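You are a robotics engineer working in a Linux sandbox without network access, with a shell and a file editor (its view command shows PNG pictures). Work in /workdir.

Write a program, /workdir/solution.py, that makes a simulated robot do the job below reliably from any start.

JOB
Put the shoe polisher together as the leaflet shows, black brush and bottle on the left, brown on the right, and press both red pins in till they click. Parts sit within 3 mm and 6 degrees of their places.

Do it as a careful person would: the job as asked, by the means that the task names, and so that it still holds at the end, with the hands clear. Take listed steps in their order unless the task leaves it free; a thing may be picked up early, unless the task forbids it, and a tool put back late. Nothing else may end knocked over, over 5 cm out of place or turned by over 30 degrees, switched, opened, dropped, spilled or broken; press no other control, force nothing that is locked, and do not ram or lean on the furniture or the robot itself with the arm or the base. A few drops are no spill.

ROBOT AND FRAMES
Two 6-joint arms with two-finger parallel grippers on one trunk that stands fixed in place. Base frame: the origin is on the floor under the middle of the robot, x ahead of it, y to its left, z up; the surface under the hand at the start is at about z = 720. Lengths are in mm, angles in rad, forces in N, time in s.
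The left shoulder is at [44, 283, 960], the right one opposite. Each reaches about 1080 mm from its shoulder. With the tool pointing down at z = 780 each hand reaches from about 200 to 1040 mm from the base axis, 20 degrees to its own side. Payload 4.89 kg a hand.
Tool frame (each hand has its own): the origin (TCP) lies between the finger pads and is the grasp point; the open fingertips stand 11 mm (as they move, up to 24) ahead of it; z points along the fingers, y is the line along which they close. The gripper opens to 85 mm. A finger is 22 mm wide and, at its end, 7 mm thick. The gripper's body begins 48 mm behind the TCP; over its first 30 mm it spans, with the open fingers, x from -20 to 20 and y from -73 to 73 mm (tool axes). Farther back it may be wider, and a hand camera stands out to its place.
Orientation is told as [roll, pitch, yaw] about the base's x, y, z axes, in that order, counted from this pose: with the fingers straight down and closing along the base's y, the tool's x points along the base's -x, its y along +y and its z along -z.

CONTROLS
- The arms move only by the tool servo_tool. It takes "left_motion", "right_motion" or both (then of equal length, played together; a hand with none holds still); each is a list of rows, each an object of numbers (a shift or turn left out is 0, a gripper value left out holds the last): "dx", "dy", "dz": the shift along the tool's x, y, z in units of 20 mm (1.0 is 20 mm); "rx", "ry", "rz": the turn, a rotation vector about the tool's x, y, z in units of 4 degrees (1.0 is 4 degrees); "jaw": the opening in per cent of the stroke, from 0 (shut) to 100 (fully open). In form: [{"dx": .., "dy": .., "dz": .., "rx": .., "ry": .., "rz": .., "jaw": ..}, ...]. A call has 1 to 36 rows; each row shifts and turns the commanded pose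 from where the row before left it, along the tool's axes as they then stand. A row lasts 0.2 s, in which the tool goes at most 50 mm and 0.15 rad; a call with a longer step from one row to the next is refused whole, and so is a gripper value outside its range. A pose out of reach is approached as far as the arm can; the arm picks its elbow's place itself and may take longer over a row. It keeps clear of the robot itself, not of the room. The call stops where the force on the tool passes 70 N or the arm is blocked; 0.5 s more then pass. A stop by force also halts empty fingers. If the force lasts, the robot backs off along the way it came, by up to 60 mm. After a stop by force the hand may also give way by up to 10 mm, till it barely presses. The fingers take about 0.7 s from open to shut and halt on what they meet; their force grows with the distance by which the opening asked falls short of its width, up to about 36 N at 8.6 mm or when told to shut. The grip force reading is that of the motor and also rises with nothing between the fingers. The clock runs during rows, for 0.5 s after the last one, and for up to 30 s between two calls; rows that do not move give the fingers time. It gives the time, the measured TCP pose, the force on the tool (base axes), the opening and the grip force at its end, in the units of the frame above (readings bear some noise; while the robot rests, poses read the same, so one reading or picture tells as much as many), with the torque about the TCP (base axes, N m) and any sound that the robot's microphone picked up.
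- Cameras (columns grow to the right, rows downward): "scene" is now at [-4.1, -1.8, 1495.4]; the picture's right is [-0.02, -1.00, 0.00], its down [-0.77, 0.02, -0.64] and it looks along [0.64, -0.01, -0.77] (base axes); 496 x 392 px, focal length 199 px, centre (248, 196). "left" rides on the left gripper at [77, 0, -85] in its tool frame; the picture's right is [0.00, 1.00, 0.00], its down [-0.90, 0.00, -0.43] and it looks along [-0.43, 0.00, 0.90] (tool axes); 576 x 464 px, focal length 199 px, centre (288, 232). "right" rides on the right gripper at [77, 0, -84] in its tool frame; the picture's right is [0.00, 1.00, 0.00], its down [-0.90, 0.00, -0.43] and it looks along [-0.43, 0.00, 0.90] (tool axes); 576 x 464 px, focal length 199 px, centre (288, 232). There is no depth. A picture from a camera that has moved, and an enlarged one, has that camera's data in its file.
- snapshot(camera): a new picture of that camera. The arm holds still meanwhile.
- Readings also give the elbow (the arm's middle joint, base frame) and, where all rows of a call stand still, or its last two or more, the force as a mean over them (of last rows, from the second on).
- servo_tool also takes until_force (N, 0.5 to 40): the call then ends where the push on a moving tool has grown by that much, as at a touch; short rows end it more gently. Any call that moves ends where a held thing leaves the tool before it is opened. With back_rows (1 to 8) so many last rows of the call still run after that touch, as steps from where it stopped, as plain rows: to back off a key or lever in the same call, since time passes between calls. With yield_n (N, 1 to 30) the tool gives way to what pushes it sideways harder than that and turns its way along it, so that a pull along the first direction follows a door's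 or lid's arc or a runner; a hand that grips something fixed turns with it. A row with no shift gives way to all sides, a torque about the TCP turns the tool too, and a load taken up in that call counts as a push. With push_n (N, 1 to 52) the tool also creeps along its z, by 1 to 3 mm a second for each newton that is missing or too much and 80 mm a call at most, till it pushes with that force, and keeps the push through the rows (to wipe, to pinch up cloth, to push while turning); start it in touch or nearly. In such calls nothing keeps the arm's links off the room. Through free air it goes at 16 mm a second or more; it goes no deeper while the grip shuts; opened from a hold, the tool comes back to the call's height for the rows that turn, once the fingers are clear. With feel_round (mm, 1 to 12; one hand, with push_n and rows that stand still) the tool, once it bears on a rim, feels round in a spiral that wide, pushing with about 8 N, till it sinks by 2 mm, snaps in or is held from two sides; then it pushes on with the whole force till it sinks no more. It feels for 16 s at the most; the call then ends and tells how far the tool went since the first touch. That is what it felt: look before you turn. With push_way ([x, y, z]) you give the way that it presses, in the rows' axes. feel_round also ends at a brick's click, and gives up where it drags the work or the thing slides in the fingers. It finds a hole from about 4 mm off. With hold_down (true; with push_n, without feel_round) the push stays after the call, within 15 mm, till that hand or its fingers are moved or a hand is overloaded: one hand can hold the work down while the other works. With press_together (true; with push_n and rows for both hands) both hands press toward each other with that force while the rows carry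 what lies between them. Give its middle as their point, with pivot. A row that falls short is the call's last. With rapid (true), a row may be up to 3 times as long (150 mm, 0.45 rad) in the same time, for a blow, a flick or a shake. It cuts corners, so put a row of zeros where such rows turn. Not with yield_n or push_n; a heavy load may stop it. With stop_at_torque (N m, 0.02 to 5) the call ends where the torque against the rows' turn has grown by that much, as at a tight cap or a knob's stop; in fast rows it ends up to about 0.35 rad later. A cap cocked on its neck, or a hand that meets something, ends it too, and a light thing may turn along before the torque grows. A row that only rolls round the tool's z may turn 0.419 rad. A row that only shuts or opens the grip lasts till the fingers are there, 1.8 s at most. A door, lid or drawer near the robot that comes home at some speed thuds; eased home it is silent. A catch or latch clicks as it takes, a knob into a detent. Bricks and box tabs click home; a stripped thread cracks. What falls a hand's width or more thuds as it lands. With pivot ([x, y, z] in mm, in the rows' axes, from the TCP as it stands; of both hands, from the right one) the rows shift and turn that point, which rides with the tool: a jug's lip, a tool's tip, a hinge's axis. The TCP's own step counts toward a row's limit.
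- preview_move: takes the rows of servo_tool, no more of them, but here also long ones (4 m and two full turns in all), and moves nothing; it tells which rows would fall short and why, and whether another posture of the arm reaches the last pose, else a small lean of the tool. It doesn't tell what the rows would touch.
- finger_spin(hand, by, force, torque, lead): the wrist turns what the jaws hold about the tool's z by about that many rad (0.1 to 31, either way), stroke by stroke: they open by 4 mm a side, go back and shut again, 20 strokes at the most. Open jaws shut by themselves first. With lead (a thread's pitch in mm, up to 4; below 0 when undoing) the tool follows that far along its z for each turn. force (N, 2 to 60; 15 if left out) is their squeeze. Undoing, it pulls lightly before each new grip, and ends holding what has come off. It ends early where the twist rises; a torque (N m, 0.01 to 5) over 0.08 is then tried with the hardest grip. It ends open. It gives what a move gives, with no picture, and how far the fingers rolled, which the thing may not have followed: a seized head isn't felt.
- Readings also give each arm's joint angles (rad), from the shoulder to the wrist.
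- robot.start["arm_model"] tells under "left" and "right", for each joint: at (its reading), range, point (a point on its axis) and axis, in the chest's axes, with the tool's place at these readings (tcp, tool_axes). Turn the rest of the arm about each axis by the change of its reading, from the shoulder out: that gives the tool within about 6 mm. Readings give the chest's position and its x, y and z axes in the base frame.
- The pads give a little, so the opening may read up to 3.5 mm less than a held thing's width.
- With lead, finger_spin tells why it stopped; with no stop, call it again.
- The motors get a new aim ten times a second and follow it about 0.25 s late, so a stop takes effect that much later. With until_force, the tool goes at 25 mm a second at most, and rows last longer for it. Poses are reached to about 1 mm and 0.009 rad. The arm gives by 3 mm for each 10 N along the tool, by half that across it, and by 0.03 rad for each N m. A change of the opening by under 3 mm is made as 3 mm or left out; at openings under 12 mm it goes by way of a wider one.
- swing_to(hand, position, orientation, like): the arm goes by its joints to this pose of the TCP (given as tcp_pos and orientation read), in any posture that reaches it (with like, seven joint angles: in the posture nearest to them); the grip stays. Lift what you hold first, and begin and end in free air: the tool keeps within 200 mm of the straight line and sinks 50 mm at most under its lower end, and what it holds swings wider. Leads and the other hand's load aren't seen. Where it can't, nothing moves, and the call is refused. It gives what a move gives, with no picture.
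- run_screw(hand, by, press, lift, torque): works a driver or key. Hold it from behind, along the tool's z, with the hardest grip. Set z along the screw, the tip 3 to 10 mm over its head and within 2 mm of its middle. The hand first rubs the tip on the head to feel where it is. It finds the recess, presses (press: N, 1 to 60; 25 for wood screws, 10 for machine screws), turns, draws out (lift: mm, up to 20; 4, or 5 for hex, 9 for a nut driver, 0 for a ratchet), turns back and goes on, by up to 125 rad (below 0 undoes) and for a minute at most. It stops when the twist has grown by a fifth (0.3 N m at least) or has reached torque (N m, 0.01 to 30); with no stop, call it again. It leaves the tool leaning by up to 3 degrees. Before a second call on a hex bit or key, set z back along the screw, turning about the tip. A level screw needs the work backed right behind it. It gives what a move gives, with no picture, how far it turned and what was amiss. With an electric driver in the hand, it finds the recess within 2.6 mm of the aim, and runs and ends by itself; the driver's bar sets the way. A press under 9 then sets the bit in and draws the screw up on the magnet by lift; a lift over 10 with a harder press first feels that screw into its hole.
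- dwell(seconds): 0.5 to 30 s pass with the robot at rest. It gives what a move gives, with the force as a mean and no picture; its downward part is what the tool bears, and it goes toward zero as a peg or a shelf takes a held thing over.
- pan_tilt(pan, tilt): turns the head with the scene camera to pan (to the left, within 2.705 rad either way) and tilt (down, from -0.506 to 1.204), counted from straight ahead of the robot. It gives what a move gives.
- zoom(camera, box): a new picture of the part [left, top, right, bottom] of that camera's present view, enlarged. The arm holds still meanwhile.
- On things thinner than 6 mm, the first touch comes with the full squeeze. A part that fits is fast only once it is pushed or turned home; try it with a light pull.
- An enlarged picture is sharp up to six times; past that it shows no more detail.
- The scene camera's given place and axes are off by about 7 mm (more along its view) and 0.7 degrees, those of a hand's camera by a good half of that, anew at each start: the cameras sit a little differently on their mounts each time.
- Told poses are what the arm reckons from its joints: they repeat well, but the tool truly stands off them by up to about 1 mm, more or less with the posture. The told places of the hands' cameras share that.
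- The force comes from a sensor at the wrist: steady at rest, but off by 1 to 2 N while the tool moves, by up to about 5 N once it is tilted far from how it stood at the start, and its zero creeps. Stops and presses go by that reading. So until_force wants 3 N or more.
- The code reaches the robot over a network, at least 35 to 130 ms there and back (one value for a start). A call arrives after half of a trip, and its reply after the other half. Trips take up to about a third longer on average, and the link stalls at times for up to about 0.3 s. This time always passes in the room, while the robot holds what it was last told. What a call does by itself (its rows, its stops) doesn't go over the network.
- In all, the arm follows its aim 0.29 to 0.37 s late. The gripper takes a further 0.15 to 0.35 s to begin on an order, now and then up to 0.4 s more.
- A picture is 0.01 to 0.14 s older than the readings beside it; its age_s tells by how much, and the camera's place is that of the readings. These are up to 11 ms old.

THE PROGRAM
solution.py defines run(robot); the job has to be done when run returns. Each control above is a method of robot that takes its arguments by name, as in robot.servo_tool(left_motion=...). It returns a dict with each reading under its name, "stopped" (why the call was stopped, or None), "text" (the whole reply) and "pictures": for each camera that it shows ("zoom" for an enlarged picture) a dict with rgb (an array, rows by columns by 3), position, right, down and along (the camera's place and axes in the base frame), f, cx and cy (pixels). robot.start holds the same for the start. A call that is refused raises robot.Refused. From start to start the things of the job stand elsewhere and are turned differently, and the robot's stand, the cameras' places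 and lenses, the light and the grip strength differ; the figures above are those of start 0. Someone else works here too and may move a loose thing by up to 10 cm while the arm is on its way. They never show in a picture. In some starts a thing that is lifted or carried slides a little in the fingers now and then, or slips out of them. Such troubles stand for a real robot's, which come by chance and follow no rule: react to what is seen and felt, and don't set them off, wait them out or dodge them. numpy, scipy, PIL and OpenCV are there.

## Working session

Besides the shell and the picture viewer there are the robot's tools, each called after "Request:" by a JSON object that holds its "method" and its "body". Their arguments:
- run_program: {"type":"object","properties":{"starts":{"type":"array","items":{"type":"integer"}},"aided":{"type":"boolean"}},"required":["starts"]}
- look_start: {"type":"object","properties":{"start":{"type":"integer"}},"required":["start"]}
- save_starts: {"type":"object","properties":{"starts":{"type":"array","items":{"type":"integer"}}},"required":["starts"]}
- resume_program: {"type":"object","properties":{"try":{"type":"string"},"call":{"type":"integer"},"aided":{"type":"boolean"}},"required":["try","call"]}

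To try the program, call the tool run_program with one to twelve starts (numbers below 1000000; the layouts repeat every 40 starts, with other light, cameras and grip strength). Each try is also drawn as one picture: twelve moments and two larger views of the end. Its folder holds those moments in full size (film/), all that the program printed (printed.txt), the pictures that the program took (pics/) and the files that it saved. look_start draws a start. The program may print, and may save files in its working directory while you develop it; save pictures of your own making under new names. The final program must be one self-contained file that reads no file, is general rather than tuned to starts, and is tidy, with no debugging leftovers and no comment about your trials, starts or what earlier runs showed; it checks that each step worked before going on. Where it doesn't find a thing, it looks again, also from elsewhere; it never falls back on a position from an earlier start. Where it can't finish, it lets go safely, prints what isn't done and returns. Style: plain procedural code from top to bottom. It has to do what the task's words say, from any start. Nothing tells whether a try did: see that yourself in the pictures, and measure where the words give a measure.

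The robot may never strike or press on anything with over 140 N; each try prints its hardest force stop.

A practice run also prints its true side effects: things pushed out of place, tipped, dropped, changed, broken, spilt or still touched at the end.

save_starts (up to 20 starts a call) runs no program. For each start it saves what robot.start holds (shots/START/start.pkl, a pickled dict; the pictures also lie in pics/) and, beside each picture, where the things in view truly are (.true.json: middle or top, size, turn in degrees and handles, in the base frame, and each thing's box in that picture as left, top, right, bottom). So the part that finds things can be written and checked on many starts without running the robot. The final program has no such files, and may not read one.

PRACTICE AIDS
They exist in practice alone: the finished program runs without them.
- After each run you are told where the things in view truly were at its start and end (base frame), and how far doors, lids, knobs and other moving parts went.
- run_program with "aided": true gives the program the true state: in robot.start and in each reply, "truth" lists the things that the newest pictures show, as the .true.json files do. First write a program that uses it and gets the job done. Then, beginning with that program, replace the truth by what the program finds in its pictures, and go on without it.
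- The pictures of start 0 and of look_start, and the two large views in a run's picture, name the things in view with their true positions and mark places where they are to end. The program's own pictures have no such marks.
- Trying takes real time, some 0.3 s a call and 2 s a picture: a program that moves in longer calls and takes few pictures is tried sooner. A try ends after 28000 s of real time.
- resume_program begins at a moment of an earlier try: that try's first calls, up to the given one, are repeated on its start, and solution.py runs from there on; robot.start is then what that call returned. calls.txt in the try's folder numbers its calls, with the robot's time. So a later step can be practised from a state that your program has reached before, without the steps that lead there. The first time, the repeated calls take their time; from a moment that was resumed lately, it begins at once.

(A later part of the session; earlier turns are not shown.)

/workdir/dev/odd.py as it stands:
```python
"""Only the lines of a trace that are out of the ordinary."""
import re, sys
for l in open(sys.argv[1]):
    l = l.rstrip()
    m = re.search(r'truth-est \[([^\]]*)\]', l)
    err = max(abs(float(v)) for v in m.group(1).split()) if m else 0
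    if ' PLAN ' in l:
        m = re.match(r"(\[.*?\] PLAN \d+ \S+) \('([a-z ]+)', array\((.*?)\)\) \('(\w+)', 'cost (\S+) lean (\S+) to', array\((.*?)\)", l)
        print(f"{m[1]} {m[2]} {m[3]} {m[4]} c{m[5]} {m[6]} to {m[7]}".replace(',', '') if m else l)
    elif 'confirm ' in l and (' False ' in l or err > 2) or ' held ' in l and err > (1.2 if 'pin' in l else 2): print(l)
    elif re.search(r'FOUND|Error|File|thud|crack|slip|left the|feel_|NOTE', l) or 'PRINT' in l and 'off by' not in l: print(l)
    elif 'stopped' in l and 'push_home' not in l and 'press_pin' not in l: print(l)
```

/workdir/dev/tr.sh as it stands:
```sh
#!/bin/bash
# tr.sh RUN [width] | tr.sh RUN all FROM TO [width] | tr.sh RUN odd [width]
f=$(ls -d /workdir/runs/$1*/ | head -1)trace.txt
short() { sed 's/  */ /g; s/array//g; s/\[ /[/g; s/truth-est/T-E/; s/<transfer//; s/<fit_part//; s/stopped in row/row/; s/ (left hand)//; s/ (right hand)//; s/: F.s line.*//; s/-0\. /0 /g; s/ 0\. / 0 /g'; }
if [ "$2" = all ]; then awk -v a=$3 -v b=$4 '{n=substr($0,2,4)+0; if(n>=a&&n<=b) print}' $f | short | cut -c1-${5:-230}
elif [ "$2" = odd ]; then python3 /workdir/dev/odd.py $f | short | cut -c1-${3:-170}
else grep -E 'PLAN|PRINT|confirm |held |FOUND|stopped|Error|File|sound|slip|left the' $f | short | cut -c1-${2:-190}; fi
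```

```bash
cd /workdir; for r in 33 136 137 138; do echo == $r; grep -E 'NOTE polisher|bumped|passed|70 N|lay_down' runs/043_start$r/trace.txt | sed 's/  */ /g' | cut -c1-260; done
```

```text
== 33
[ 105 215.4] NOTE polisher ([0.0, 0.0, 0.0], 0.0) -> ([0.07, 0.2, 0.0], 0.09) [([750.0, -20.0, 777.0], -90.0)] assemble<_run_code<_run_module_as_main
[ 150 309.8] l bump<assemble<_run_code 9 rows until=40 p [-69.9 41.2 79.8] miss [-28.9 -0.9 9.8] F [-7.3, 2.1, 6.4] gap 0.0 stops so far: 1, the hardest at 70 N | stopped in row 5 (left hand): the force on the tool passed its limit at 70 N (the readings are fr
[ 151 311.3] l bump<assemble<_run_code 4 rows p [-73.4 42.3 159. ] miss [ 1.6 0.2 -1. ] F [0.3, 0.7, 0.4] gap 0.0 stops so far: 1, the hardest at 70 N
[ 152 316.4] l travel<park<bump 22 rows p [-346.1 621.4 372.1] miss [2.3 0.1 0.5] F [-0.1, 0.0, 0.3] gap 0.0 stops so far: 1, the hardest at 70 N
[ 152 316.4] NOTE bumped left
[ 156 321.3] l travel<tour<measure_polisher 17 rows jaw85 p [ 46. 299.7 263.4] miss [-0.7 -0.4 -1.2] F [-0.1, 0.6, -0.3] gap 85.1 stops so far: 1, the hardest at 70 N
[ 159 324.1] l travel<tour<measure_polisher 9 rows jaw85 p [-140.9 170.2 212.3] miss [-0.2 0. -0.1] F [1.1, -0.1, 0.8] gap 85.1 stops so far: 1, the hardest at 70 N
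[ 162 327.3] l travel<tour<measure_polisher 11 rows jaw85 p [151. 109.6 254.7] miss [-0.3 -0.5 -1.3] F [0.1, -0.2, 1.3] gap 85.1 stops so far: 1, the hardest at 70 N
[ 165 332.9] l travel<park<use 23 rows p [-348.3 620.3 372.7] miss [ 0.1 -1. 1.1] F [0.6, -0.2, -0.4] gap 85.1 stops so far: 1, the hardest at 70 N
[ 166 337.0] r travel<tour<measure_polisher 17 rows jaw85 p [ 46. -298.6 267.4] miss [-0.7 0.3 2. ] F [-0.5, 0.4, 0.2] gap 85.1 stops so far: 1, the hardest at 70 N
[ 169 339.8] r travel<tour<measure_polisher 9 rows jaw85 p [-141.3 -168.4 213.4] miss [-0.4 0.5 0.1] F [0.2, 0.1, 0.0] gap 85.1 stops so far: 1, the hardest at 70 N
[ 172 343.0] r travel<tour<measure_polisher 11 rows jaw85 p [ 150.6 -108.5 256.9] miss [-0.4 0.4 0.2] F [-0.9, 0.5, 0.0] gap 85.1 stops so far: 1, the hardest at 70 N
[ 174 343.0] NOTE polisher ([2.18, -0.28, 0.0], -0.09) -> ([2.11, -0.1, 0.0], -0.05) [([752.0, -20.0, 777.0], -90.0)] keep_watch<assemble<_run_code
[ 175 350.2] r travel<park<use 22 rows p [-350.4 -578.7 370.3] miss [-0.7 0.2 -0.6] F [0.0, 1.0, -0.5] gap 85.1 stops so far: 1, the hardest at 70 N
[ 176 354.1] l travel<side_view<approach 16 rows jaw53 p [-79.5 289.8 136.5] miss [-0.1 -0.3 -0.1] F [0.8, 0.5, 0.8] gap 53.2 stops so far: 1, the hardest at 70 N
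[ 178 356.0] l travel<approach<transfer 5 rows jaw53 p [-14.8 290.2 91. ] miss [-0.4 -0. -0.7] F [-0.3, -0.1, 0.4] gap 53.2 stops so far: 1, the hardest at 70 N
[ 180 357.6] l take<transfer<carry_out 1 rows jaw53 p [-12.4 289.2 71.6] miss [ 0.4 -0.1 -0.1] F [0.6, 0.1, 0.8] gap 53.2 stops so far: 1, the hardest at 70 N
[ 181 359.5] l take<transfer<carry_out 5 rows until=6 p [-12.7 289.3 44.6] miss [ 0. -0. -0.1] F [0.3, 0.0, 0.8] gap 53.2 stops so far: 1, the hardest at 70 N
[ 182 361.0] l take<transfer<carry_out 4 rows until=6 p [-12.8 289.5 36.5] miss [-0.1 0.2 -0.2] F [0.3, 0.1, 0.4] gap 53.2 stops so far: 1, the hardest at 70 N
[ 183 363.3] l set_jaw<take<transfer 5 rows jaw0 p [-12.8 289.5 36.5] miss [-0.1 0.2 -0.2] F [0.3, 0.0, 0.6] gap 36.7 stops so far: 1, the hardest at 70 N
[ 184 365.2] l take<transfer<carry_out 6 rows until=20 p [-12.6 289.5 66.3] miss [ 0.2 0.2 -0.4] F [0.2, -1.0, -0.5] gap 36.7 stops so far: 1, the hardest at 70 N
[ 185 372.4] l travel<line_up<bring_home 31 rows p [ 2.8 199.6 84.1] miss [0.5 0.5 0. ] F [0.7, 1.1, -0.2] gap 36.7 stops so far: 1, the hardest at 70 N
[ 186 378.2] r travel<go_to_see<peek 25 rows jaw85 p [ 0.4 85.7 146.6] miss [-1.2 1. 0.2] F [-2.2, -2.5, -1.4] gap 85.1 stops so far: 1, the hardest at 70 N
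[ 189 384.6] r travel<park<use 25 rows p [-349.7 -579. 370.2] miss [ 0. -0.1 -0.7] F [0.1, 0.7, 0.2] gap 85.1 stops so far: 1, the hardest at 70 N
[ 190 386.1] l line_up<bring_home<transfer 4 rows p [ 1.8 190.9 83.6] miss [ 0.1 0.4 -0.5] F [-0.3, 0.8, 0.4] gap 36.7 stops so far: 1, the hardest at 70 N
[ 191 392.6] l push_home<bring_home<transfer 29 rows until=10.0 p [ 1. 77.1 83.6] miss [-0.7 4.5 -0.5] F [-0.9, 10.2, 1.0] gap 36.7 stops so far: 1, the hardest at 70 N
[ 192 394.8] l set_jaw<let_go<transfer 3 rows jaw49 p [ 1. 77.2 83.6] miss [-0.7 4.6 -0.5] F [0.4, -0.2, 0.1] gap 48.7 stops so far: 1, the hardest at 70 N
[ 193 396.1] l let_go<transfer<carry_out 3 rows p [ 1.1 73. 103.7] miss [-0.4 -3.8 -0.4] F [0.5, -0.1, -0.6] gap 48.7 stops so far: 1, the hardest at 70 N
[ 194 397.6] l let_go<transfer<carry_out 4 rows p [ 1.4 73.8 138.6] miss [-0.1 -0.1 -0.5] F [0.2, -0.1, -0.3] gap 48.7 stops so far: 1, the hardest at 70 N
[ 196 401.8] l travel<go_to_see<peek 16 rows jaw85 p [-113.2 77.8 144.5] miss [ 0.1 -0.4 -0.7] F [0.1, -0.4, 1.0] gap 85.1 stops so far: 1, the hardest at 70 N
[ 198 407.0] l travel<park<head_views 21 rows p [-348.9 621.3 369.7] miss [-0.5 0. -1.9] F [1.1, -0.3, -0.4] gap 85.1 stops so far: 1, the hardest at 70 N
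[ 202 412.6] l travel<side_view<approach 18 rows jaw46 p [ 92.8 392.8 191.9] miss [-0.4 -0.1 0.3] F [0.0, 0.4, 0.7] gap 46.5 stops so far: 1, the hardest at 70 N
[ 204 414.4] l travel<approach<transfer 5 rows jaw46 p [ 94.5 329.6 144.4] miss [-0.6 -0.4 0.6] F [0.5, 0.2, 0.1] gap 46.5 stops so far: 1, the hardest at 70 N
[ 206 416.0] l take<transfer<carry_out 1 rows jaw46 p [ 97.5 334.1 123.5] miss [-0.3 0.1 0.3] F [0.2, 0.0, 0.5] gap 46.5 stops so far: 1, the hardest at 70 N
[ 207 417.9] l take<transfer<carry_out 5 rows until=6 p [ 97.4 333.1 96.6] miss [-0.5 -0.6 0.4] F [0.1, 0.7, 0.3] gap 46.5 stops so far: 1, the hardest at 70 N
[ 208 419.4] l take<transfer<carry_out 4 rows until=6 p [ 97.3 333.3 88.5] miss [-0.6 -0.4 0.3] F [0.8, 0.1, 0.5] gap 46.5 stops so far: 1, the hardest at 70 N
[ 209 421.7] l set_jaw<take<transfer 5 rows jaw0 p [ 97.3 333.3 88.6] miss [-0.5 -0.4 0.4] F [0.9, 0.0, 0.7] gap 30.0 stops so far: 1, the hardest at 70 N
[ 210 423.6] l take<transfer<carry_out 6 rows until=20 p [ 97.7 333.2 118.8] miss [-0.1 -0.4 0.6] F [0.3, -0.1, -0.5] gap 30.0 stops so far: 1, the hardest at 70 N
[ 211 426.4] l travel<line_up<bring_home 10 rows p [ 1.4 210.2 111.9] miss [-0.5 -0.2 0.5] F [0.2, -0.4, -0.6] gap 30.0 stops so far: 1, the hardest at 70 N
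[ 212 432.2] r travel<go_to_see<peek 25 rows jaw85 p [ -0.9 95.4 145.6] miss [-0.9 0.5 0.4] F [-1.7, -2.2, -1.6] gap 85.1 stops so far: 1, the hardest at 70 N
[ 215 438.4] r travel<park<use 25 rows p [-348.8 -579.2 370.4] miss [ 0.9 -0.3 -0.5] F [0.0, 0.3, 0.3] gap 85.1 stops so far: 1, the hardest at 70 N
[ 216 440.0] l line_up<bring_home<transfer 4 rows p [ 2.2 201.3 111.4] miss [-0.4 -0.8 0.8] F [0.7, 0.5, -0.1] gap 30.0 stops so far: 1, the hardest at 70 N
[ 217 446.5] l push_home<bring_home<transfer 28 rows until=10.0 p [ 2.5 96. 111.2] miss [-0.1 4.1 0.3] F [-0.1, 2.0, -3.0] gap 30.0 stops so far: 1, the hardest at 70 N | stopped in row 28 (left hand): F's line, as far along as the tool got
[ 218 448.2] l set_jaw<let_go<transfer 3 rows jaw37 p [ 2.4 96. 111.8] miss [-0.2 -0. 0.9] F [0.1, -0.1, 0.4] gap 37.5 stops so far: 1, the hardest at 70 N
[ 219 449.5] l let_go<transfer<carry_out 3 rows p [ 2.6 96.1 131.9] miss [ 0. -0.3 0.7] F [0.2, 0.4, -0.1] gap 37.5 stops so far: 1, the hardest at 70 N
[ 220 450.9] l let_go<transfer<carry_out 3 rows p [ 2.2 96.7 167.3] miss [-0.3 -0.3 1. ] F [0.8, 0.7, -0.2] gap 37.5 stops so far: 1, the hardest at 70 N
[ 222 455.8] l travel<go_to_see<peek 20 rows jaw85 p [ 45. 171.1 174.6] miss [ 0.5 -0.6 -0.2] F [0.4, 0.7, 0.3] gap 85.1 stops so far: 1, the hardest at 70 N
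[ 224 460.7] l travel<park<head_views 20 rows p [-348.2 620.9 371.3] miss [ 0.2 -0.4 -0.3] F [0.4, -0.3, 0.3] gap 85.1 stops so far: 1, the hardest at 70 N
[ 228 466.2] r travel<side_view<approach 19 rows jaw46 p [ 96.3 -268.7 190.8] miss [0.4 1.3 2.3] F [-0.1, 0.1, 0.5] gap 46.5 stops so far: 1, the hardest at 70 N
[ 229 467.3] r travel<side_view<approach 2 rows p [ 96.4 -269.4 188.8] miss [0.5 0.6 0.3] F [-0.1, 0.4, 0.3] gap 46.5 stops so far: 1, the hardest at 70 N
[ 231 469.1] r travel<approach<transfer 5 rows jaw46 p [ 95.4 -334.4 144.1] miss [0.6 0.6 0.5] F [0.1, 0.2, 0.9] gap 46.5 stops so far: 1, the hardest at 70 N
[ 233 470.3] r take<transfer<carry_out 1 rows jaw46 p [ 97.5 -335.3 123.3] miss [0.8 0.7 0.1] F [-0.1, 0.0, 0.4] gap 46.5 stops so far: 1, the hardest at 70 N
[ 234 472.1] r take<transfer<carry_out 5 rows until=6 p [ 96.8 -335.4 96.3] miss [0.1 0.7 0.1] F [0.2, 0.9, 0.6] gap 46.5 stops so far: 1, the hardest at 70 N
[ 235 473.6] r take<transfer<carry_out 4 rows until=6 p [ 97.8 -335.3 88.6] miss [1.1 0.8 0.4] F [-0.4, 0.1, 0.1] gap 46.5 stops so far: 1, the hardest at 70 N
[ 236 475.8] r set_jaw<take<transfer 5 rows jaw0 p [ 97.7 -335.2 88.6] miss [0.4 0.6 0.4] F [-0.2, 0.6, 0.0] gap 30.0 stops so far: 1, the hardest at 70 N
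[ 237 477.7] r take<transfer<carry_out 6 rows until=20 p [ 97.6 -335.3 118.6] miss [0.3 0.5 0.4] F [0.2, 0.2, -1.3] gap 30.0 stops so far: 1, the hardest at 70 N
[ 238 480.4] r travel<line_up<bring_home 10 rows p [ 2.9 -210.8 111.5] miss [-0.1 -0.2 0.1] F [0.0, 0.3, -0.4] gap 30.0 stops so far: 1, the hardest at 70 N
[ 239 486.4] l travel<go_to_see<peek 26 rows jaw85 p [ 1.2 -96.4 144.3] miss [-0.2 -0.9 0. ] F [0.0, 0.6, 0.3] gap 85.1 stops so far: 1, the hardest at 70 N
[ 242 492.9] l travel<park<use 26 rows p [-347.8 620.8 371.5] miss [ 0.6 -0.5 -0.1] F [0.6, -0.2, 0.4] gap 85.1 stops so far: 1, the hardest at 70 N
[ 243 494.4] r line_up<bring_home<transfer 4 rows p [ 4. -203.3 110.1] miss [-0.6 0.2 0.5] F [-0.1, -0.1, -0.7] gap 30.0 stops so far: 1, the hardest at 70 N
[ 244 496.7] r push_home<bring_home<transfer 28 rows until=10.0 p [ 2.3 -188.8 110.1] miss [ -2.4 -95.3 0.5] F [-3.8, 1.3, 0.3] gap 30.0 stops so far: 1, the hardest at 70 N | stopped in row 9 (right hand): F's line, as far along as the tool got
[ 245 497.6] r push_home<bring_home<transfer 1 rows p [ 2.3 -189.2 110.1] miss [-1.3 -0.4 0.4] F [-3.3, 1.1, -0.5] gap 30.0 stops so far: 1, the hardest at 70 N
[ 246 502.8] r push_home<bring_home<transfer 22 rows until=10.0 p [ 1.5 -97. 110.7] miss [-1.4 -3.2 1. ] F [-4.0, -5.0, 2.8] gap 30.0 stops so far: 1, the hardest at 70 N
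[ 247 504.9] r set_jaw<let_go<transfer 3 rows jaw42 p [ 1.5 -97. 110.7] miss [-1.4 -3.2 1. ] F [-0.6, 0.2, -0.1] gap 42.3 stops so far: 1, the hardest at 70 N
[ 248 506.2] r let_go<transfer<carry_out 3 rows p [ 0.8 -95.8 129. ] miss [-0.3 1.1 -1.1] F [-0.8, 0.0, -0.2] gap 42.3 stops so far: 1, the hardest at 70 N
[ 249 507.6] r let_go<transfer<carry_out 3 rows p [ -0. -96.7 164.4] miss [ 0.5 0.5 -0.1] F [0.0, 0.0, -1.0] gap 42.3 stops so far: 1, the hardest at 70 N
[ 251 511.7] r travel<go_to_see<peek 16 rows jaw85 p [ -2.5 -211.4 144.5] miss [ 0.5 0.1 -1.3] F [-1.8, -2.5, -1.6] gap 85.1 stops so far: 1, the hardest at 70 N
[ 253 516.2] r travel<park<head_views 18 rows p [-347.8 -580.5 369. ] miss [ 1.9 -1.6 -1.9] F [0.3, 0.5, 0.4] gap 85.1 stops so far: 1, the hardest at 70 N
[ 254 517.3] r travel<park<head_views 2 rows p [-348.7 -579.5 370.1] miss [ 1. -0.6 -0.8] F [0.0, -0.1, -0.4] gap 85.1 stops so far: 1, the hardest at 70 N
[ 258 527.1] l travel<side_view<approach 15 rows jaw41 p [-81. 373. 133.8] miss [-0.3 -2.2 0. ] F [-0.2, 0.7, 1.2] gap 41.2 stops so far: 1, the hardest at 70 N
[ 260 529.0] l travel<approach<transfer 5 rows jaw41 p [-16.4 375.8 88.8] miss [-0.8 -0.7 -0.1] F [0.1, -0.2, 0.8] gap 41.2 stops so far: 1, the hardest at 70 N
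[ 262 533.3] l take<transfer<carry_out 1 rows jaw41 p [-12.3 378. 69.1] miss [ 0.1 -0.7 -0. ] F [0.0, 0.5, 0.8] gap 41.2 stops so far: 1, the hardest at 70 N
[ 263 535.1] l take<transfer<carry_out 5 rows until=6 p [-12.2 378.2 42.4] miss [ 0.2 -0.3 0.3] F [-0.1, -0.2, 0.9] gap 41.2 stops so far: 1, the hardest at 70 N
[ 264 536.6] l take<transfer<carry_out 4 rows until=6 p [-12.2 377.9 34.4] miss [ 0.2 -0.5 0.3] F [0.2, -0.4, 0.6] gap 41.2 stops so far: 1, the hardest at 70 N
[ 265 538.6] l set_jaw<take<transfer 4 rows jaw0 p [-12.2 377.9 34.4] miss [ 0.2 -0.5 0.3] F [0.1, -0.5, 0.8] gap 25.2 stops so far: 1, the hardest at 70 N
[ 266 540.5] l take<transfer<carry_out 6 rows until=20 p [-12.4 378. 64.4] miss [ 0. -0.4 0.3] F [-0.2, 0.1, 0.2] gap 25.2 stops so far: 1, the hardest at 70 N
[ 267 545.4] r travel<bump<bring_home 21 rows jaw0 p [-73.5 -41.5 142.4] miss [-0.6 0.5 2.4] F [-0.2, -0.7, 0.1] gap 0.0 stops so far: 1, the hardest at 70 N
[ 268 546.5] r travel<bump<bring_home 2 rows p [-73.5 -41.8 140.5] miss [-0.6 0.2 0.5] F [-0.5, -0.1, 0.4] gap 0.0 stops so far: 1, the hardest at 70 N
[ 269 548.0] r bump<bring_home<transfer 3 rows p [-73.4 -41.5 78.9] miss [-0.5 0.5 8.9] F [-8.0, -0.9, 6.1] gap 0.0 stops so far: 2, the hardest at 70 N | stopped in row 3 (right hand): the force on the tool passed its limit at 70 N (the readings are from afte
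[ 270 549.8] r bump<bring_home<transfer 8 rows until=40 p [-67.4 -40.9 81.5] miss [-23.5 1.2 11.5] F [-4.5, -0.7, 2.3] gap 0.0 stops so far: 2, the hardest at 70 N | stopped in row 6 (right hand): F's line, as far along as the tool got
[ 271 551.3] r bump<bring_home<transfer 4 rows p [-71.3 -42. 158.8] miss [ 1.6 0. -1.2] F [0.1, 0.3, -0.4] gap 0.0 stops so far: 2, the hardest at 70 N
[ 272 556.3] r travel<park<bump 21 rows p [-348.6 -578.8 370.9] miss [1.1 0.1 0. ] F [0.1, 0.3, 0.3] gap 0.0 stops so far: 2, the hardest at 70 N
[ 272 556.3] NOTE bumped right
[ 273 563.0] l travel<line_up<bring_home 30 rows p [ 2.1 214.5 87.6] miss [-0.2 -0.4 -0.1] F [-0.1, 0.7, 0.8] gap 25.2 stops so far: 2, the hardest at 70 N
[ 274 568.4] r travel<go_to_see<peek 23 rows jaw85 p [ 1.6 41.8 242.7] miss [ 0.7 -0.2 -0.6] F [-0.7, -1.4, -0.5] gap 85.1 stops so far: 2, the hardest at 70 N
[ 277 574.5] r travel<park<use 23 rows p [-349.6 -579.2 371.2] miss [ 0.1 -0.3 0.3] F [0.0, 0.2, 0.0] gap 85.1 stops so far: 2, the hardest at 70 N
[ 278 576.0] l line_up<bring_home<transfer 4 rows p [ 1.9 206.1 87.4] miss [-0.7 -0.4 0.2] F [-0.3, 0.2, 0.4] gap 25.2 stops so far: 2, the hardest at 70 N
[ 279 581.3] l push_home<bring_home<transfer 22 rows until=10.0 p [ 2. 130.6 87.4] miss [-0.4 4.1 0.2] F [0.2, 1.7, 0.3] gap 25.2 stops so far: 2, the hardest at 70 N | stopped in row 22 (left hand): F's line, as far along as the tool got
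[ 280 583.0] l set_jaw<let_go<transfer 3 rows jaw37 p [ 2. 130.7 87.4] miss [-0.4 0.1 0.2] F [-0.1, 0.2, 0.1] gap 37.2 stops so far: 2, the hardest at 70 N
[ 281 584.4] l let_go<transfer<carry_out 3 rows p [ 2.3 130.9 107.6] miss [-0.1 0.2 0.4] F [0.2, 0.5, 0.0] gap 37.2 stops so far: 2, the hardest at 70 N
[ 282 585.9] l let_go<transfer<carry_out 4 rows p [ 2.3 130.9 142.8] miss [-0.2 -0.1 0.6] F [-0.2, 0.0, -0.1] gap 37.2 stops so far: 2, the hardest at 70 N
[ 284 590.1] l travel<go_to_see<peek 16 rows jaw85 p [-113.4 119.7 147. ] miss [-0.2 -0. 1.1] F [0.2, 0.4, 1.3] gap 85.1 stops so far: 2, the hardest at 70 N
[ 286 595.0] l travel<park<head_views 20 rows p [-346.6 621.5 372.5] miss [1.8 0.2 0.9] F [-0.6, -0.4, -0.1] gap 85.1 stops so far: 2, the hardest at 70 N
[ 290 603.6] r travel<side_view<approach 15 rows jaw41 p [ -80.1 -398.9 132.6] miss [-0.5 -1. -1.3] F [-0.2, 0.1, 0.4] gap 41.2 stops so far: 2, the hardest at 70 N
< truncated lines 97-1225 >
...] F [0.5, 0.5, -0.3] gap 32.8 stops so far: 1, the hardest at 70 N
[ 616 1217.9] r travel<line_up<bring_home 13 rows p [ 4. -29.9 169.2] miss [-0.2 0. 0.1] F [0.8, 0.0, 0.3] gap 32.8 stops so far: 1, the hardest at 70 N
[ 617 1223.5] l travel<go_to_see<peek 24 rows jaw85 p [ 60.7 69.5 227.7] miss [-1.3 -0.7 -0.6] F [-1.8, -1.1, -1.6] gap 84.7 stops so far: 1, the hardest at 70 N
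[ 620 1229.9] l travel<park<use 24 rows p [-248.9 721.2 371. ] miss [ 1.1 0.3 -0.3] F [0.0, -0.2, 0.8] gap 84.7 stops so far: 1, the hardest at 70 N
[ 621 1231.5] r line_up<bring_home<transfer 4 rows p [ 2.7 -28.9 161.1] miss [-0.2 -0. -0. ] F [0.4, 0.0, 0.5] gap 32.8 stops so far: 1, the hardest at 70 N
[ 622 1234.6] r push_home<bring_home<transfer 12 rows until=10.0 p [ 3.1 -28.6 135.9] miss [0.2 0.2 4.8] F [-1.4, -0.7, 9.6] gap 32.8 stops so far: 1, the hardest at 70 N
[ 623 1240.5] l travel<go_to_see<peek 25 rows jaw85 p [-125.8 -28.7 166.9] miss [-0.9 0.5 -0.2] F [0.0, -0.9, 0.5] gap 84.7 stops so far: 1, the hardest at 70 N
[ 626 1247.1] l travel<park<use 25 rows p [-249.2 721.3 371. ] miss [ 0.8 0.4 -0.3] F [0.2, -0.2, 1.2] gap 84.7 stops so far: 1, the hardest at 70 N
[ 627 1249.2] r set_jaw<let_go<transfer 3 rows jaw46 p [ 3.6 -28.9 135.8] miss [ 0.7 -0.1 4.7] F [0.5, 0.2, 0.8] gap 45.5 stops so far: 1, the hardest at 70 N
[ 628 1250.6] r let_go<transfer<carry_out 3 rows p [ 2.3 -28.7 151. ] miss [-0.6 0.2 -4.3] F [0.4, -0.1, 0.4] gap 45.5 stops so far: 1, the hardest at 70 N
[ 629 1251.9] r let_go<transfer<carry_out 3 rows p [ 2.3 -28.7 186.5] miss [-0.5 0.4 -0. ] F [0.5, 0.1, 0.4] gap 45.5 stops so far: 1, the hardest at 70 N
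[ 631 1255.7] r travel<go_to_see<peek 14 rows jaw85 p [-94.1 29.3 195.1] miss [-0.2 -0.4 -0.3] F [-0.3, -1.8, -1.8] gap 85.3 stops so far: 1, the hardest at 70 N
[ 633 1260.5] r travel<park<head_views 19 rows p [-251. -479.1 369.4] miss [ 0. -0.3 -1. ] F [1.0, 0.6, 0.8] gap 85.3 stops so far: 1, the hardest at 70 N
[ 637 1269.1] r travel<side_view<approach 21 rows jaw52 p [101.1 10. 149.6] miss [ 0. -0. 0.1] F [0.5, 0.9, 1.0] gap 52.5 stops so far: 1, the hardest at 70 N
[ 639 1271.0] r travel<approach<transfer 5 rows jaw52 p [122.2 65.2 96.8] miss [0.3 0.6 0.5] F [0.5, 1.6, 1.4] gap 52.5 stops so far: 1, the hardest at 70 N
[ 641 1274.0] r take<transfer<carry_out 1 rows jaw52 p [117.8 65.9 77.3] miss [-0.3 -0.3 0.7] F [0.9, 1.3, 1.3] gap 52.5 stops so far: 1, the hardest at 70 N
[ 642 1275.9] r take<transfer<carry_out 5 rows until=6 p [108.5 69.3 51.9] miss [0.6 0.7 0.2] F [0.4, 1.1, 2.0] gap 52.5 stops so far: 1, the hardest at 70 N
[ 643 1277.4] r take<transfer<carry_out 4 rows until=6 p [105.4 68.9 45.2] miss [ 0.5 -0.4 0.8] F [0.5, 0.5, 1.7] gap 52.5 stops so far: 1, the hardest at 70 N
[ 644 1279.8] r set_jaw<take<transfer 5 rows jaw0 p [105.6 69. 44.6] miss [ 0.7 -0.3 -0. ] F [0.3, 1.2, 2.0] gap 36.0 stops so far: 1, the hardest at 70 N
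[ 645 1281.7] r take<transfer<carry_out 6 rows until=20 p [105. 69.8 74.9] miss [-0. 0.5 0.2] F [0.9, 0.6, 0.2] gap 36.0 stops so far: 1, the hardest at 70 N
[ 646 1287.2] r travel<line_up<bring_home 23 rows p [-140.5 -181.9 52.6] miss [-0.5 0.2 -0.7] F [1.5, 0.7, 0.1] gap 36.0 stops so far: 1, the hardest at 70 N
[ 647 1288.7] r line_up<bring_home<transfer 4 rows p [-140.3 -181.5 45.1] miss [-0.3 0.5 -0.2] F [1.2, 0.7, 0.1] gap 36.0 stops so far: 1, the hardest at 70 N
[ 648 1290.5] r push_home<bring_home<transfer 4 rows until=5 p [-140.2 -181.5 36.7] miss [-0.2 0.5 2.4] F [2.0, 0.5, 1.1] gap 36.0 stops so far: 1, the hardest at 70 N | stopped in row 4 (right hand): F's line, as far along as the tool got
[ 649 1292.2] r set_jaw<let_go<transfer 3 rows jaw48 p [-140.1 -181.5 36.7] miss [-0.1 0.5 0. ] F [1.9, 1.0, 0.7] gap 48.1 stops so far: 1, the hardest at 70 N
[ 650 1293.6] r let_go<transfer<carry_out 3 rows p [-140.4 -186.5 55.9] miss [-0.4 0.7 -0.1] F [1.6, 0.5, 0.3] gap 48.1 stops so far: 1, the hardest at 70 N
[ 651 1294.9] r let_go<transfer<carry_out 3 rows p [-140.3 -195.2 89.5] miss [-0.3 0.9 -0.3] F [1.7, 0.6, 0.5] gap 48.1 stops so far: 1, the hardest at 70 N
[ 654 1304.0] r travel<go_to_see<peek 37 rows jaw85 p [ -65.5 -280.3 124.4] miss [-0.5 -0. -0.4] F [0.9, 1.1, 1.3] gap 84.7 stops so far: 1, the hardest at 70 N
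[ 656 1309.8] r travel<park<head_views 24 rows p [-251.9 -479.3 369.3] miss [-0.9 -0.5 -1. ] F [0.4, -0.1, 0.8] gap 84.7 stops so far: 1, the hardest at 70 N
[ 660 1316.1] r travel<side_view<approach 19 rows jaw52 p [-204.5 -99.4 103.3] miss [0.6 0.1 0.7] F [-2.8, -2.3, -0.1] gap 51.9 stops so far: 1, the hardest at 70 N
[ 662 1318.1] r travel<approach<transfer 5 rows jaw52 p [-139.5 -131.1 71. ] miss [ 0.4 -0.3 0.3] F [-3.2, -1.9, -0.6] gap 51.9 stops so far: 1, the hardest at 70 N
[ 664 1319.3] r take<transfer<carry_out 1 rows jaw52 p [-138.4 -145. 57.6] miss [0.2 0.3 0.4] F [-2.6, -2.0, -0.6] gap 51.9 stops so far: 1, the hardest at 70 N
[ 665 1321.1] r take<transfer<carry_out 5 rows until=6 p [-139.6 -164.1 38. ] miss [-0.5 -0. 0.1] F [-2.9, -2.2, -0.3] gap 51.9 stops so far: 1, the hardest at 70 N
[ 666 1322.7] r take<transfer<carry_out 4 rows until=6 p [-139. -169.6 32.6] miss [0.2 0.1 0.4] F [-3.1, -1.8, -0.7] gap 51.9 stops so far: 1, the hardest at 70 N
[ 667 1325.0] r set_jaw<take<transfer 5 rows jaw0 p [-139.1 -169.6 32.7] miss [0.1 0.1 0.5] F [-3.0, -1.5, -0.3] gap 36.5 stops so far: 1, the hardest at 70 N
[ 668 1327.0] r take<transfer<carry_out 6 rows until=20 p [-139.5 -170.1 62.4] miss [-0.3 -0.4 0.2] F [-3.1, -1.9, -1.5] gap 36.5 stops so far: 1, the hardest at 70 N
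[ 669 1333.2] r travel<line_up<bring_home 27 rows p [ 35.7 -117. 181.7] miss [ 0.1 -0.3 0.7] F [0.5, 1.0, 1.3] gap 36.5 stops so far: 1, the hardest at 70 N
[ 670 1339.3] l travel<go_to_see<peek 26 rows jaw85 p [104.7 -17.3 195.3] miss [-0.5 0.1 1.5] F [-1.4, -1.0, -1.0] gap 84.7 stops so far: 1, the hardest at 70 N
[ 673 1346.0] l travel<park<use 26 rows p [-249.1 721.2 370.7] miss [ 0.9 0.3 -0.6] F [0.4, 0.1, 0.9] gap 84.7 stops so far: 1, the hardest at 70 N
[ 674 1347.5] r line_up<bring_home<transfer 4 rows p [ 36.2 -115.7 172.1] miss [ 0.2 -0.3 0.1] F [-0.1, 1.1, 1.1] gap 36.5 stops so far: 1, the hardest at 70 N
[ 675 1350.9] r push_home<bring_home<transfer 11 rows until=10.0 p [ 35.7 -115.4 148. ] miss [-0.4 -0. 4. ] F [-0.6, 0.5, 2.2] gap 36.5 stops so far: 1, the hardest at 70 N | stopped in row 11 (right hand): F's line, as far along as the tool got
[ 676 1357.2] l travel<go_to_see<peek 27 rows jaw85 p [105.6 -17.1 163.3] miss [0.8 0.1 2.2] F [-1.9, -0.3, -1.1] gap 84.7 stops so far: 1, the hardest at 70 N
[ 679 1364.1] l travel<park<use 27 rows p [-249.9 721.4 369.2] miss [ 0.1 0.5 -2.1] F [-0.3, 0.0, 0.7] gap 84.7 stops so far: 1, the hardest at 70 N
[ 680 1365.8] r set_jaw<let_go<transfer 3 rows jaw48 p [ 35.7 -115.4 148.1] miss [-0.4 -0. 0.1] F [0.2, 0.5, 0.8] gap 48.1 stops so far: 1, the hardest at 70 N
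[ 681 1367.2] r let_go<transfer<carry_out 3 rows p [ 43.3 -115.2 166.7] miss [ 0.2 -0. -0. ] F [-0.1, 1.2, 0.9] gap 48.1 stops so far: 1, the hardest at 70 N
[ 682 1368.5] r let_go<transfer<carry_out 3 rows p [ 55.2 -115.4 199. ] miss [ 0.1 -0.4 -0.6] F [-0.2, 0.7, 1.1] gap 48.1 stops so far: 1, the hardest at 70 N
[ 684 1372.7] r travel<go_to_see<peek 16 rows jaw85 p [ 46.2 -232.3 161.6] miss [ 0. -0.5 -0.3] F [2.8, 1.6, -0.2] gap 85.3 stops so far: 1, the hardest at 70 N
[ 686 1376.9] r travel<park<head_views 16 rows p [-250.6 -478.7 369. ] miss [ 0.4 0.1 -1.4] F [0.6, 0.5, 0.4] gap 85.3 stops so far: 1, the hardest at 70 N
[ 690 1383.6] r travel<side_view<approach 16 rows jaw52 p [ 44.7 -204.5 134. ] miss [0.1 0.4 0.1] F [0.4, 1.0, 0.5] gap 51.9 stops so far: 1, the hardest at 70 N
[ 692 1385.5] r travel<approach<transfer 5 rows jaw52 p [ 108.8 -189.7 90.5] miss [0.4 0.5 0.7] F [1.0, 0.5, 0.6] gap 51.9 stops so far: 1, the hardest at 70 N
[ 694 1386.7] r take<transfer<carry_out 1 rows jaw52 p [ 112.3 -186.8 70.1] miss [0.3 0.3 0.7] F [1.6, 0.4, 1.0] gap 51.9 stops so far: 1, the hardest at 70 N
[ 695 1388.6] r take<transfer<carry_out 5 rows until=6 p [ 112.2 -181.7 43.4] miss [ 0.7 -0. 0.4] F [1.0, 0.5, 0.9] gap 51.9 stops so far: 1, the hardest at 70 N
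[ 696 1390.1] r take<transfer<carry_out 4 rows until=6 p [ 111.8 -179.3 35.3] miss [0.5 0.8 0.2] F [1.6, 0.6, 0.7] gap 51.9 stops so far: 1, the hardest at 70 N
[ 697 1392.2] r set_jaw<take<transfer 5 rows jaw0 p [ 111.8 -179.5 35.4] miss [0.5 0.3 0.3] F [1.7, 0.4, 1.3] gap 36.0 stops so far: 1, the hardest at 70 N
[ 698 1394.2] r take<transfer<carry_out 6 rows until=20 p [ 111.7 -179.4 65.5] miss [0.3 0.4 0.4] F [0.9, 0.5, -0.6] gap 36.0 stops so far: 1, the hardest at 70 N
[ 699 1398.7] r travel<line_up<bring_home 18 rows p [-140. -180.8 53.3] miss [ 0. -0. 0.1] F [1.1, 0.8, -0.1] gap 36.0 stops so far: 1, the hardest at 70 N
[ 700 1400.2] r line_up<bring_home<transfer 4 rows p [-140.1 -180.5 45.5] miss [-0.1 0.2 0.3] F [1.5, 1.0, -0.4] gap 36.0 stops so far: 1, the hardest at 70 N
[ 701 1401.8] r push_home<bring_home<transfer 4 rows until=5 p [-140. -180.6 35.5] miss [0. 0.1 1.3] F [1.7, 0.5, 2.3] gap 36.0 stops so far: 1, the hardest at 70 N
[ 702 1403.5] r set_jaw<let_go<transfer 3 rows jaw48 p [-139.7 -180.8 34.5] miss [ 0.3 -0.1 -0.4] F [1.8, 1.2, 0.7] gap 48.1 stops so far: 1, the hardest at 70 N
[ 703 1404.8] r let_go<transfer<carry_out 3 rows p [-140. -186.6 54. ] miss [ 0. -0.6 -0.3] F [1.4, 0.9, 0.1] gap 48.1 stops so far: 1, the hardest at 70 N
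[ 704 1406.4] r let_go<transfer<carry_out 4 rows p [-140.4 -195.2 88.1] miss [-0.4 -0.1 0. ] F [1.8, 1.1, 0.4] gap 48.1 stops so far: 1, the hardest at 70 N
[ 706 1411.4] r travel<go_to_see<peek 20 rows jaw85 p [-214.5 -191.8 123.7] miss [ 0.2 -0.5 -0.1] F [0.3, -1.2, -0.6] gap 84.7 stops so far: 1, the hardest at 70 N
[ 708 1414.9] r travel<park<head_views 13 rows p [-250.8 -479.2 370.1] miss [ 0.2 -0.4 -0.3] F [0.5, 0.3, 0.0] gap 84.7 stops so far: 1, the hardest at 70 N
[ 712 1421.1] r travel<side_view<approach 19 rows jaw52 p [-203.7 -100.7 102.4] miss [-0.2 0. -0.5] F [-2.8, -1.8, -0.8] gap 51.9 stops so far: 1, the hardest at 70 N
[ 714 1423.0] r travel<approach<transfer 5 rows jaw52 p [-138.4 -133.2 70.3] miss [ 0.3 -0.2 -0.7] F [-3.4, -2.3, -1.1] gap 51.9 stops so far: 1, the hardest at 70 N
[ 716 1424.2] r take<transfer<carry_out 1 rows jaw52 p [-138. -146.8 57. ] miss [ 0.1 -0. -0.5] F [-2.8, -1.8, -1.1] gap 51.9 stops so far: 1, the hardest at 70 N
[ 717 1426.0] r take<transfer<carry_out 5 rows until=6 p [-138.2 -165.8 37.9] miss [ 0.6 -0.3 -0.3] F [-3.0, -1.8, -0.3] gap 51.9 stops so far: 1, the hardest at 70 N
[ 718 1427.6] r take<transfer<carry_out 4 rows until=6 p [-138.3 -171.3 32. ] miss [ 0.6 -0.2 -0.4] F [-2.6, -1.8, -0.5] gap 51.9 stops so far: 1, the hardest at 70 N
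[ 719 1429.9] r set_jaw<take<transfer 5 rows jaw0 p [-138.3 -171.3 32.1] miss [ 0.5 -0.2 -0.3] F [-2.8, -1.7, -0.2] gap 36.5 stops so far: 1, the hardest at 70 N
[ 720 1431.9] r take<transfer<carry_out 6 rows until=20 p [-138.7 -171.5 62. ] miss [ 0.1 -0.3 -0.4] F [-2.8, -2.2, -1.8] gap 36.5 stops so far: 1, the hardest at 70 N
[ 721 1438.2] r travel<line_up<bring_home 27 rows p [ 36.8 115.5 179.9] miss [ 1.3 0.1 -0.5] F [0.4, 0.5, 0.2] gap 36.5 stops so far: 1, the hardest at 70 N
[ 722 1443.2] l travel<go_to_see<peek 21 rows jaw85 p [106.8 214.3 195. ] miss [-0.2 -0.6 2.4] F [-1.4, -0.7, -1.0] gap 84.7 stops so far: 1, the hardest at 70 N
[ 725 1448.8] l travel<park<use 21 rows p [-250. 721.3 369.3] miss [-0. 0.4 -2. ] F [0.6, 0.2, 1.2] gap 84.7 stops so far: 1, the hardest at 70 N
[ 726 1450.4] r line_up<bring_home<transfer 4 rows p [ 36.7 115.8 171.2] miss [ 0.6 -0.7 -0.5] F [-0.1, 0.6, 0.8] gap 36.5 stops so far: 1, the hardest at 70 N
[ 727 1452.2] r push_home<bring_home<transfer 11 rows until=10.0 p [ 36.7 115.7 163.9] miss [ 0.6 -0.6 20.2] F [0.1, 1.0, 2.0] gap 36.5 stops so far: 1, the hardest at 70 N | stopped in row 6 (right hand): F's line, as far along as the tool got
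[ 728 1469.5] r bring_home<transfer<carry_out 2 rows push_=10.0 feel_=4 p [ 33.8 117.8 161.6] miss [-2.3 1.5 -2.3] F [-1.3, -3.1, 10.7] gap 36.0 the right tool went since the first touch: [-2.9, 2.1, -1.9] | stops so far: 1, the hardest at 70 N
[ 729 1471.0] r push_home<bring_home<transfer 8 rows until=10.0 p [ 33.5 118. 161.6] miss [-0.3 0.2 19. ] F [-0.1, 0.2, 2.4] gap 36.0 stops so far: 1, the hardest at 70 N | stopped in row 5 (right hand): F's line, as far along as the tool got
[ 730 1472.4] r bring_home<transfer<carry_out 3 rows p [ 34.8 117.8 179.3] miss [ 1. -0. -0.4] F [0.1, 0.2, 0.0] gap 36.0 stops so far: 1, the hardest at 70 N
[ 731 1473.7] r travel<line_up<bring_home 3 rows p [ 36.6 116.7 179. ] miss [ 0.5 0.2 -0.7] F [-0.3, 1.0, 0.2] gap 36.0 stops so far: 1, the hardest at 70 N
[ 732 1478.8] l travel<go_to_see<peek 21 rows jaw85 p [103.5 212.7 195.5] miss [-2.1 -2.6 3.3] F [-1.4, -1.1, -0.8] gap 84.7 stops so far: 1, the hardest at 70 N
[ 733 1479.9] l travel<go_to_see<peek 2 rows p [105.1 214.3 192.6] miss [-0.5 -1. 0.4] F [-1.9, -1.7, -0.5] gap 84.7 stops so far: 1, the hardest at 70 N
[ 736 1485.5] l travel<park<use 21 rows p [-249.8 722.7 367.9] miss [ 0.2 1.8 -3.4] F [0.5, -0.6, 0.6] gap 84.7 stops so far: 1, the hardest at 70 N
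[ 737 1486.7] l travel<park<use 2 rows p [-249.6 721.7 371. ] miss [ 0.4 0.8 -0.3] F [0.0, 0.5, 0.5] gap 84.7 stops so far: 1, the hardest at 70 N
[ 738 1488.2] r line_up<bring_home<transfer 4 rows p [ 37.4 116.8 171.3] miss [ 0.6 0.3 -0.2] F [0.1, 1.0, 0.5] gap 36.0 stops so far: 1, the hardest at 70 N
[ 739 1491.5] r push_home<bring_home<transfer 11 rows until=10.0 p [ 36.9 116.7 147.7] miss [-0. 0.2 4.2] F [0.1, 0.2, 1.9] gap 36.0 stops so far: 1, the hardest at 70 N | stopped in row 11 (right hand): F's line, as far along as the tool got
[ 740 1496.5] l travel<go_to_see<peek 21 rows jaw85 p [106.7 214.9 162.9] miss [ 1.1 -0.1 1.6] F [-1.1, -0.9, -1.2] gap 84.7 stops so far: 1, the hardest at 70 N
[ 743 1502.1] l travel<park<use 21 rows p [-249.9 721.4 369.9] miss [ 0.1 0.5 -1.4] F [0.4, 0.4, 1.0] gap 84.7 stops so far: 1, the hardest at 70 N
[ 744 1504.2] r set_jaw<let_go<transfer 3 rows jaw48 p [ 36.9 116.8 147.7] miss [-0. 0.3 0. ] F [0.1, 0.8, 1.4] gap 48.1 stops so far: 1, the hardest at 70 N
[ 745 1505.6] r let_go<transfer<carry_out 3 rows p [ 45.3 117.3 165.9] miss [ 0.7 0.8 -0.2] F [-0.4, 0.7, 1.4] gap 48.1 stops so far: 1, the hardest at 70 N
[ 746 1507.1] r let_go<transfer<carry_out 4 rows p [ 58.6 117.3 198.1] miss [ 0.2 0.4 -0.3] F [-0.2, 0.7, 0.9] gap 48.1 stops so far: 1, the hardest at 70 N
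[ 748 1512.1] r travel<go_to_see<peek 20 rows jaw85 p [105. 15.4 161.5] miss [ 0.1 0.2 -0.2] F [2.0, 2.5, 0.0] gap 84.7 stops so far: 1, the hardest at 70 N
[ 750 1517.3] r travel<park<head_views 21 rows p [-250.1 -479.7 369.4] miss [ 0.9 -0.9 -1. ] F [0.5, 0.0, 0.5] gap 84.7 stops so far: 1, the hardest at 70 N
```

```bash
cd /workdir && dev/tr.sh 043_start137 odd 200 | tail -75
```

```text
[773 1565.1] NOTE second_opinion
[773 1565.1] NOTE search 1
[798 1610.2] FOUND 0.2s missing {'guard': 1}
[801 1610.2] NOTE no plan 21 guard
[801 1610.2] NOTE shove False ['guard'] loosen<assemble<_run_code
[801 1610.2] NOTE look again guard [172.9 184.2 36.6] 0.79 loosen<assemble<_run_code
[809 1627.1] NOTE no plan 22 guard
[809 1627.1] NOTE shove False ['guard'] loosen<assemble<_run_code
[809 1627.1] NOTE look again guard [172.7 184. 37. ] 0.79 loosen<assemble<_run_code
[817 1643.2] NOTE no plan 23 guard
[817 1643.2] NOTE shove False ['guard'] loosen<assemble<_run_code
[817 1643.2] NOTE look again guard [172.7 184.2 36.9] 0.79 loosen<assemble<_run_code
[840 1679.0] NOTE polisher ([15.23, -0.92, 0.0], -0.36) -> ([15.21, -0.88, 0.0], -0.35) [] assemble<_run_code<_run_module_as_main
[844 1684.2] NOTE no plan 24 guard
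[844 1684.2] NOTE shove False ['guard'] loosen<assemble<_run_code
[844 1684.2] NOTE look again guard [172.5 184.2 36.9] 0.79 loosen<assemble<_run_code
[848 1693.8] NOTE second_opinion
[848 1693.8] NOTE search 1
[873 1739.2] FOUND 0.2s missing {'guard': 1}
[876 1739.2] NOTE no plan 25 guard
[876 1739.2] NOTE shove False ['guard'] loosen<assemble<_run_code
[876 1739.2] NOTE look again guard [172.8 183.8 36.9] 0.79 loosen<assemble<_run_code
[884 1756.0] NOTE no plan 26 guard
[884 1756.0] NOTE shove False ['guard'] loosen<assemble<_run_code
[884 1756.0] NOTE look again guard [172.5 184.1 36.9] 0.79 loosen<assemble<_run_code
[892 1772.2] NOTE no plan 27 guard
[892 1772.2] NOTE shove False ['guard'] loosen<assemble<_run_code
[892 1772.2] NOTE look again guard [172.7 184. 37. ] 0.79 loosen<assemble<_run_code
[915 1807.9] NOTE polisher ([15.21, -0.88, 0.0], -0.35) -> ([15.24, -1.02, 0.0], -0.31) [] assemble<_run_code<_run_module_as_main
[919 1813.1] NOTE no plan 28 guard
[919 1813.1] NOTE shove False ['guard'] loosen<assemble<_run_code
[919 1813.1] NOTE look again guard [172.6 184.1 36.9] 0.79 loosen<assemble<_run_code
[923 1822.7] NOTE second_opinion
[923 1822.7] NOTE search 1
[948 1867.7] FOUND 1.9s missing {'guard': 1}
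[951 1867.7] NOTE no plan 29 guard
[951 1867.7] NOTE shove False ['guard'] loosen<assemble<_run_code
[951 1867.7] NOTE look again guard [172.4 184.1 36.9] 0.79 loosen<assemble<_run_code
[959 1886.4] NOTE no plan 30 guard
[959 1886.4] NOTE shove False ['guard'] loosen<assemble<_run_code
[959 1886.4] NOTE look again guard [172.6 184.1 36.9] 0.79 loosen<assemble<_run_code
[967 1902.8] NOTE no plan 31 guard
[967 1902.8] NOTE shove False ['guard'] loosen<assemble<_run_code
[967 1902.8] NOTE look again guard [172.6 184. 36.8] 0.79 loosen<assemble<_run_code
[990 1938.5] NOTE polisher ([15.24, -1.02, 0.0], -0.31) -> ([15.31, -0.86, 0.0], -0.39) [] assemble<_run_code<_run_module_as_main
[994 1943.7] NOTE no plan 32 guard
[994 1943.7] NOTE shove False ['guard'] loosen<assemble<_run_code
[994 1943.7] NOTE look again guard [172.8 184.1 36.7] 0.78 loosen<assemble<_run_code
[998 1953.1] NOTE second_opinion
[998 1953.1] NOTE search 1
[1023 1998.0] FOUND 0.2s missing {'guard': 1}
[1026 1998.0] NOTE no plan 33 guard
[1026 1998.0] NOTE shove False ['guard'] loosen<assemble<_run_code
[1026 1998.0] NOTE look again guard [172.7 184.2 36.8] 0.79 loosen<assemble<_run_code
[1034 2014.7] NOTE no plan 34 guard
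[1034 2014.7] NOTE shove False ['guard'] loosen<assemble<_run_code
[1034 2014.7] NOTE look again guard [172.9 184. 36.7] 0.79 loosen<assemble<_run_code
[1042 2030.8] NOTE no plan 35 guard
[1042 2030.8] NOTE shove False ['guard'] loosen<assemble<_run_code
[1042 2030.8] NOTE look again guard [172.5 184. 36.9] 0.79 loosen<assemble<_run_code
[1065 2066.5] NOTE polisher ([15.31, -0.86, 0.0], -0.39) -> ([15.16, -0.8, 0.0], -0.38) [] assemble<_run_code<_run_module_as_main
[1069 2071.8] NOTE no plan 36 guard
[1069 2071.8] NOTE shove False ['guard'] loosen<assemble<_run_code
[1069 2071.8] NOTE look again guard [172.7 184.1 36.8] 0.78 loosen<assemble<_run_code
[1073 2081.2] NOTE second_opinion
[1073 2081.2] NOTE search 1
[1098 2126.6] FOUND 3.8s missing {'guard': 1}
[1101 2126.6] NOTE no plan 37 guard
[1101 2126.6] NOTE shove False ['guard'] loosen<assemble<_run_code
[1101 2126.6] NOTE look again guard [172.7 184.1 36.6] 0.78 loosen<assemble<_run_code
[1109 2147.2] NOTE no plan 38 guard
[1109 2147.2] NOTE shove False ['guard'] loosen<assemble<_run_code
[1109 2147.2] NOTE look again guard [172.5 184. 36.8] 0.79 loosen<assemble<_run_code
[1117 2163.4] PRINT Not done: the guard on the left is not fitted.
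[1117 2163.4] NOTE memory 381 MB cpu 268
```

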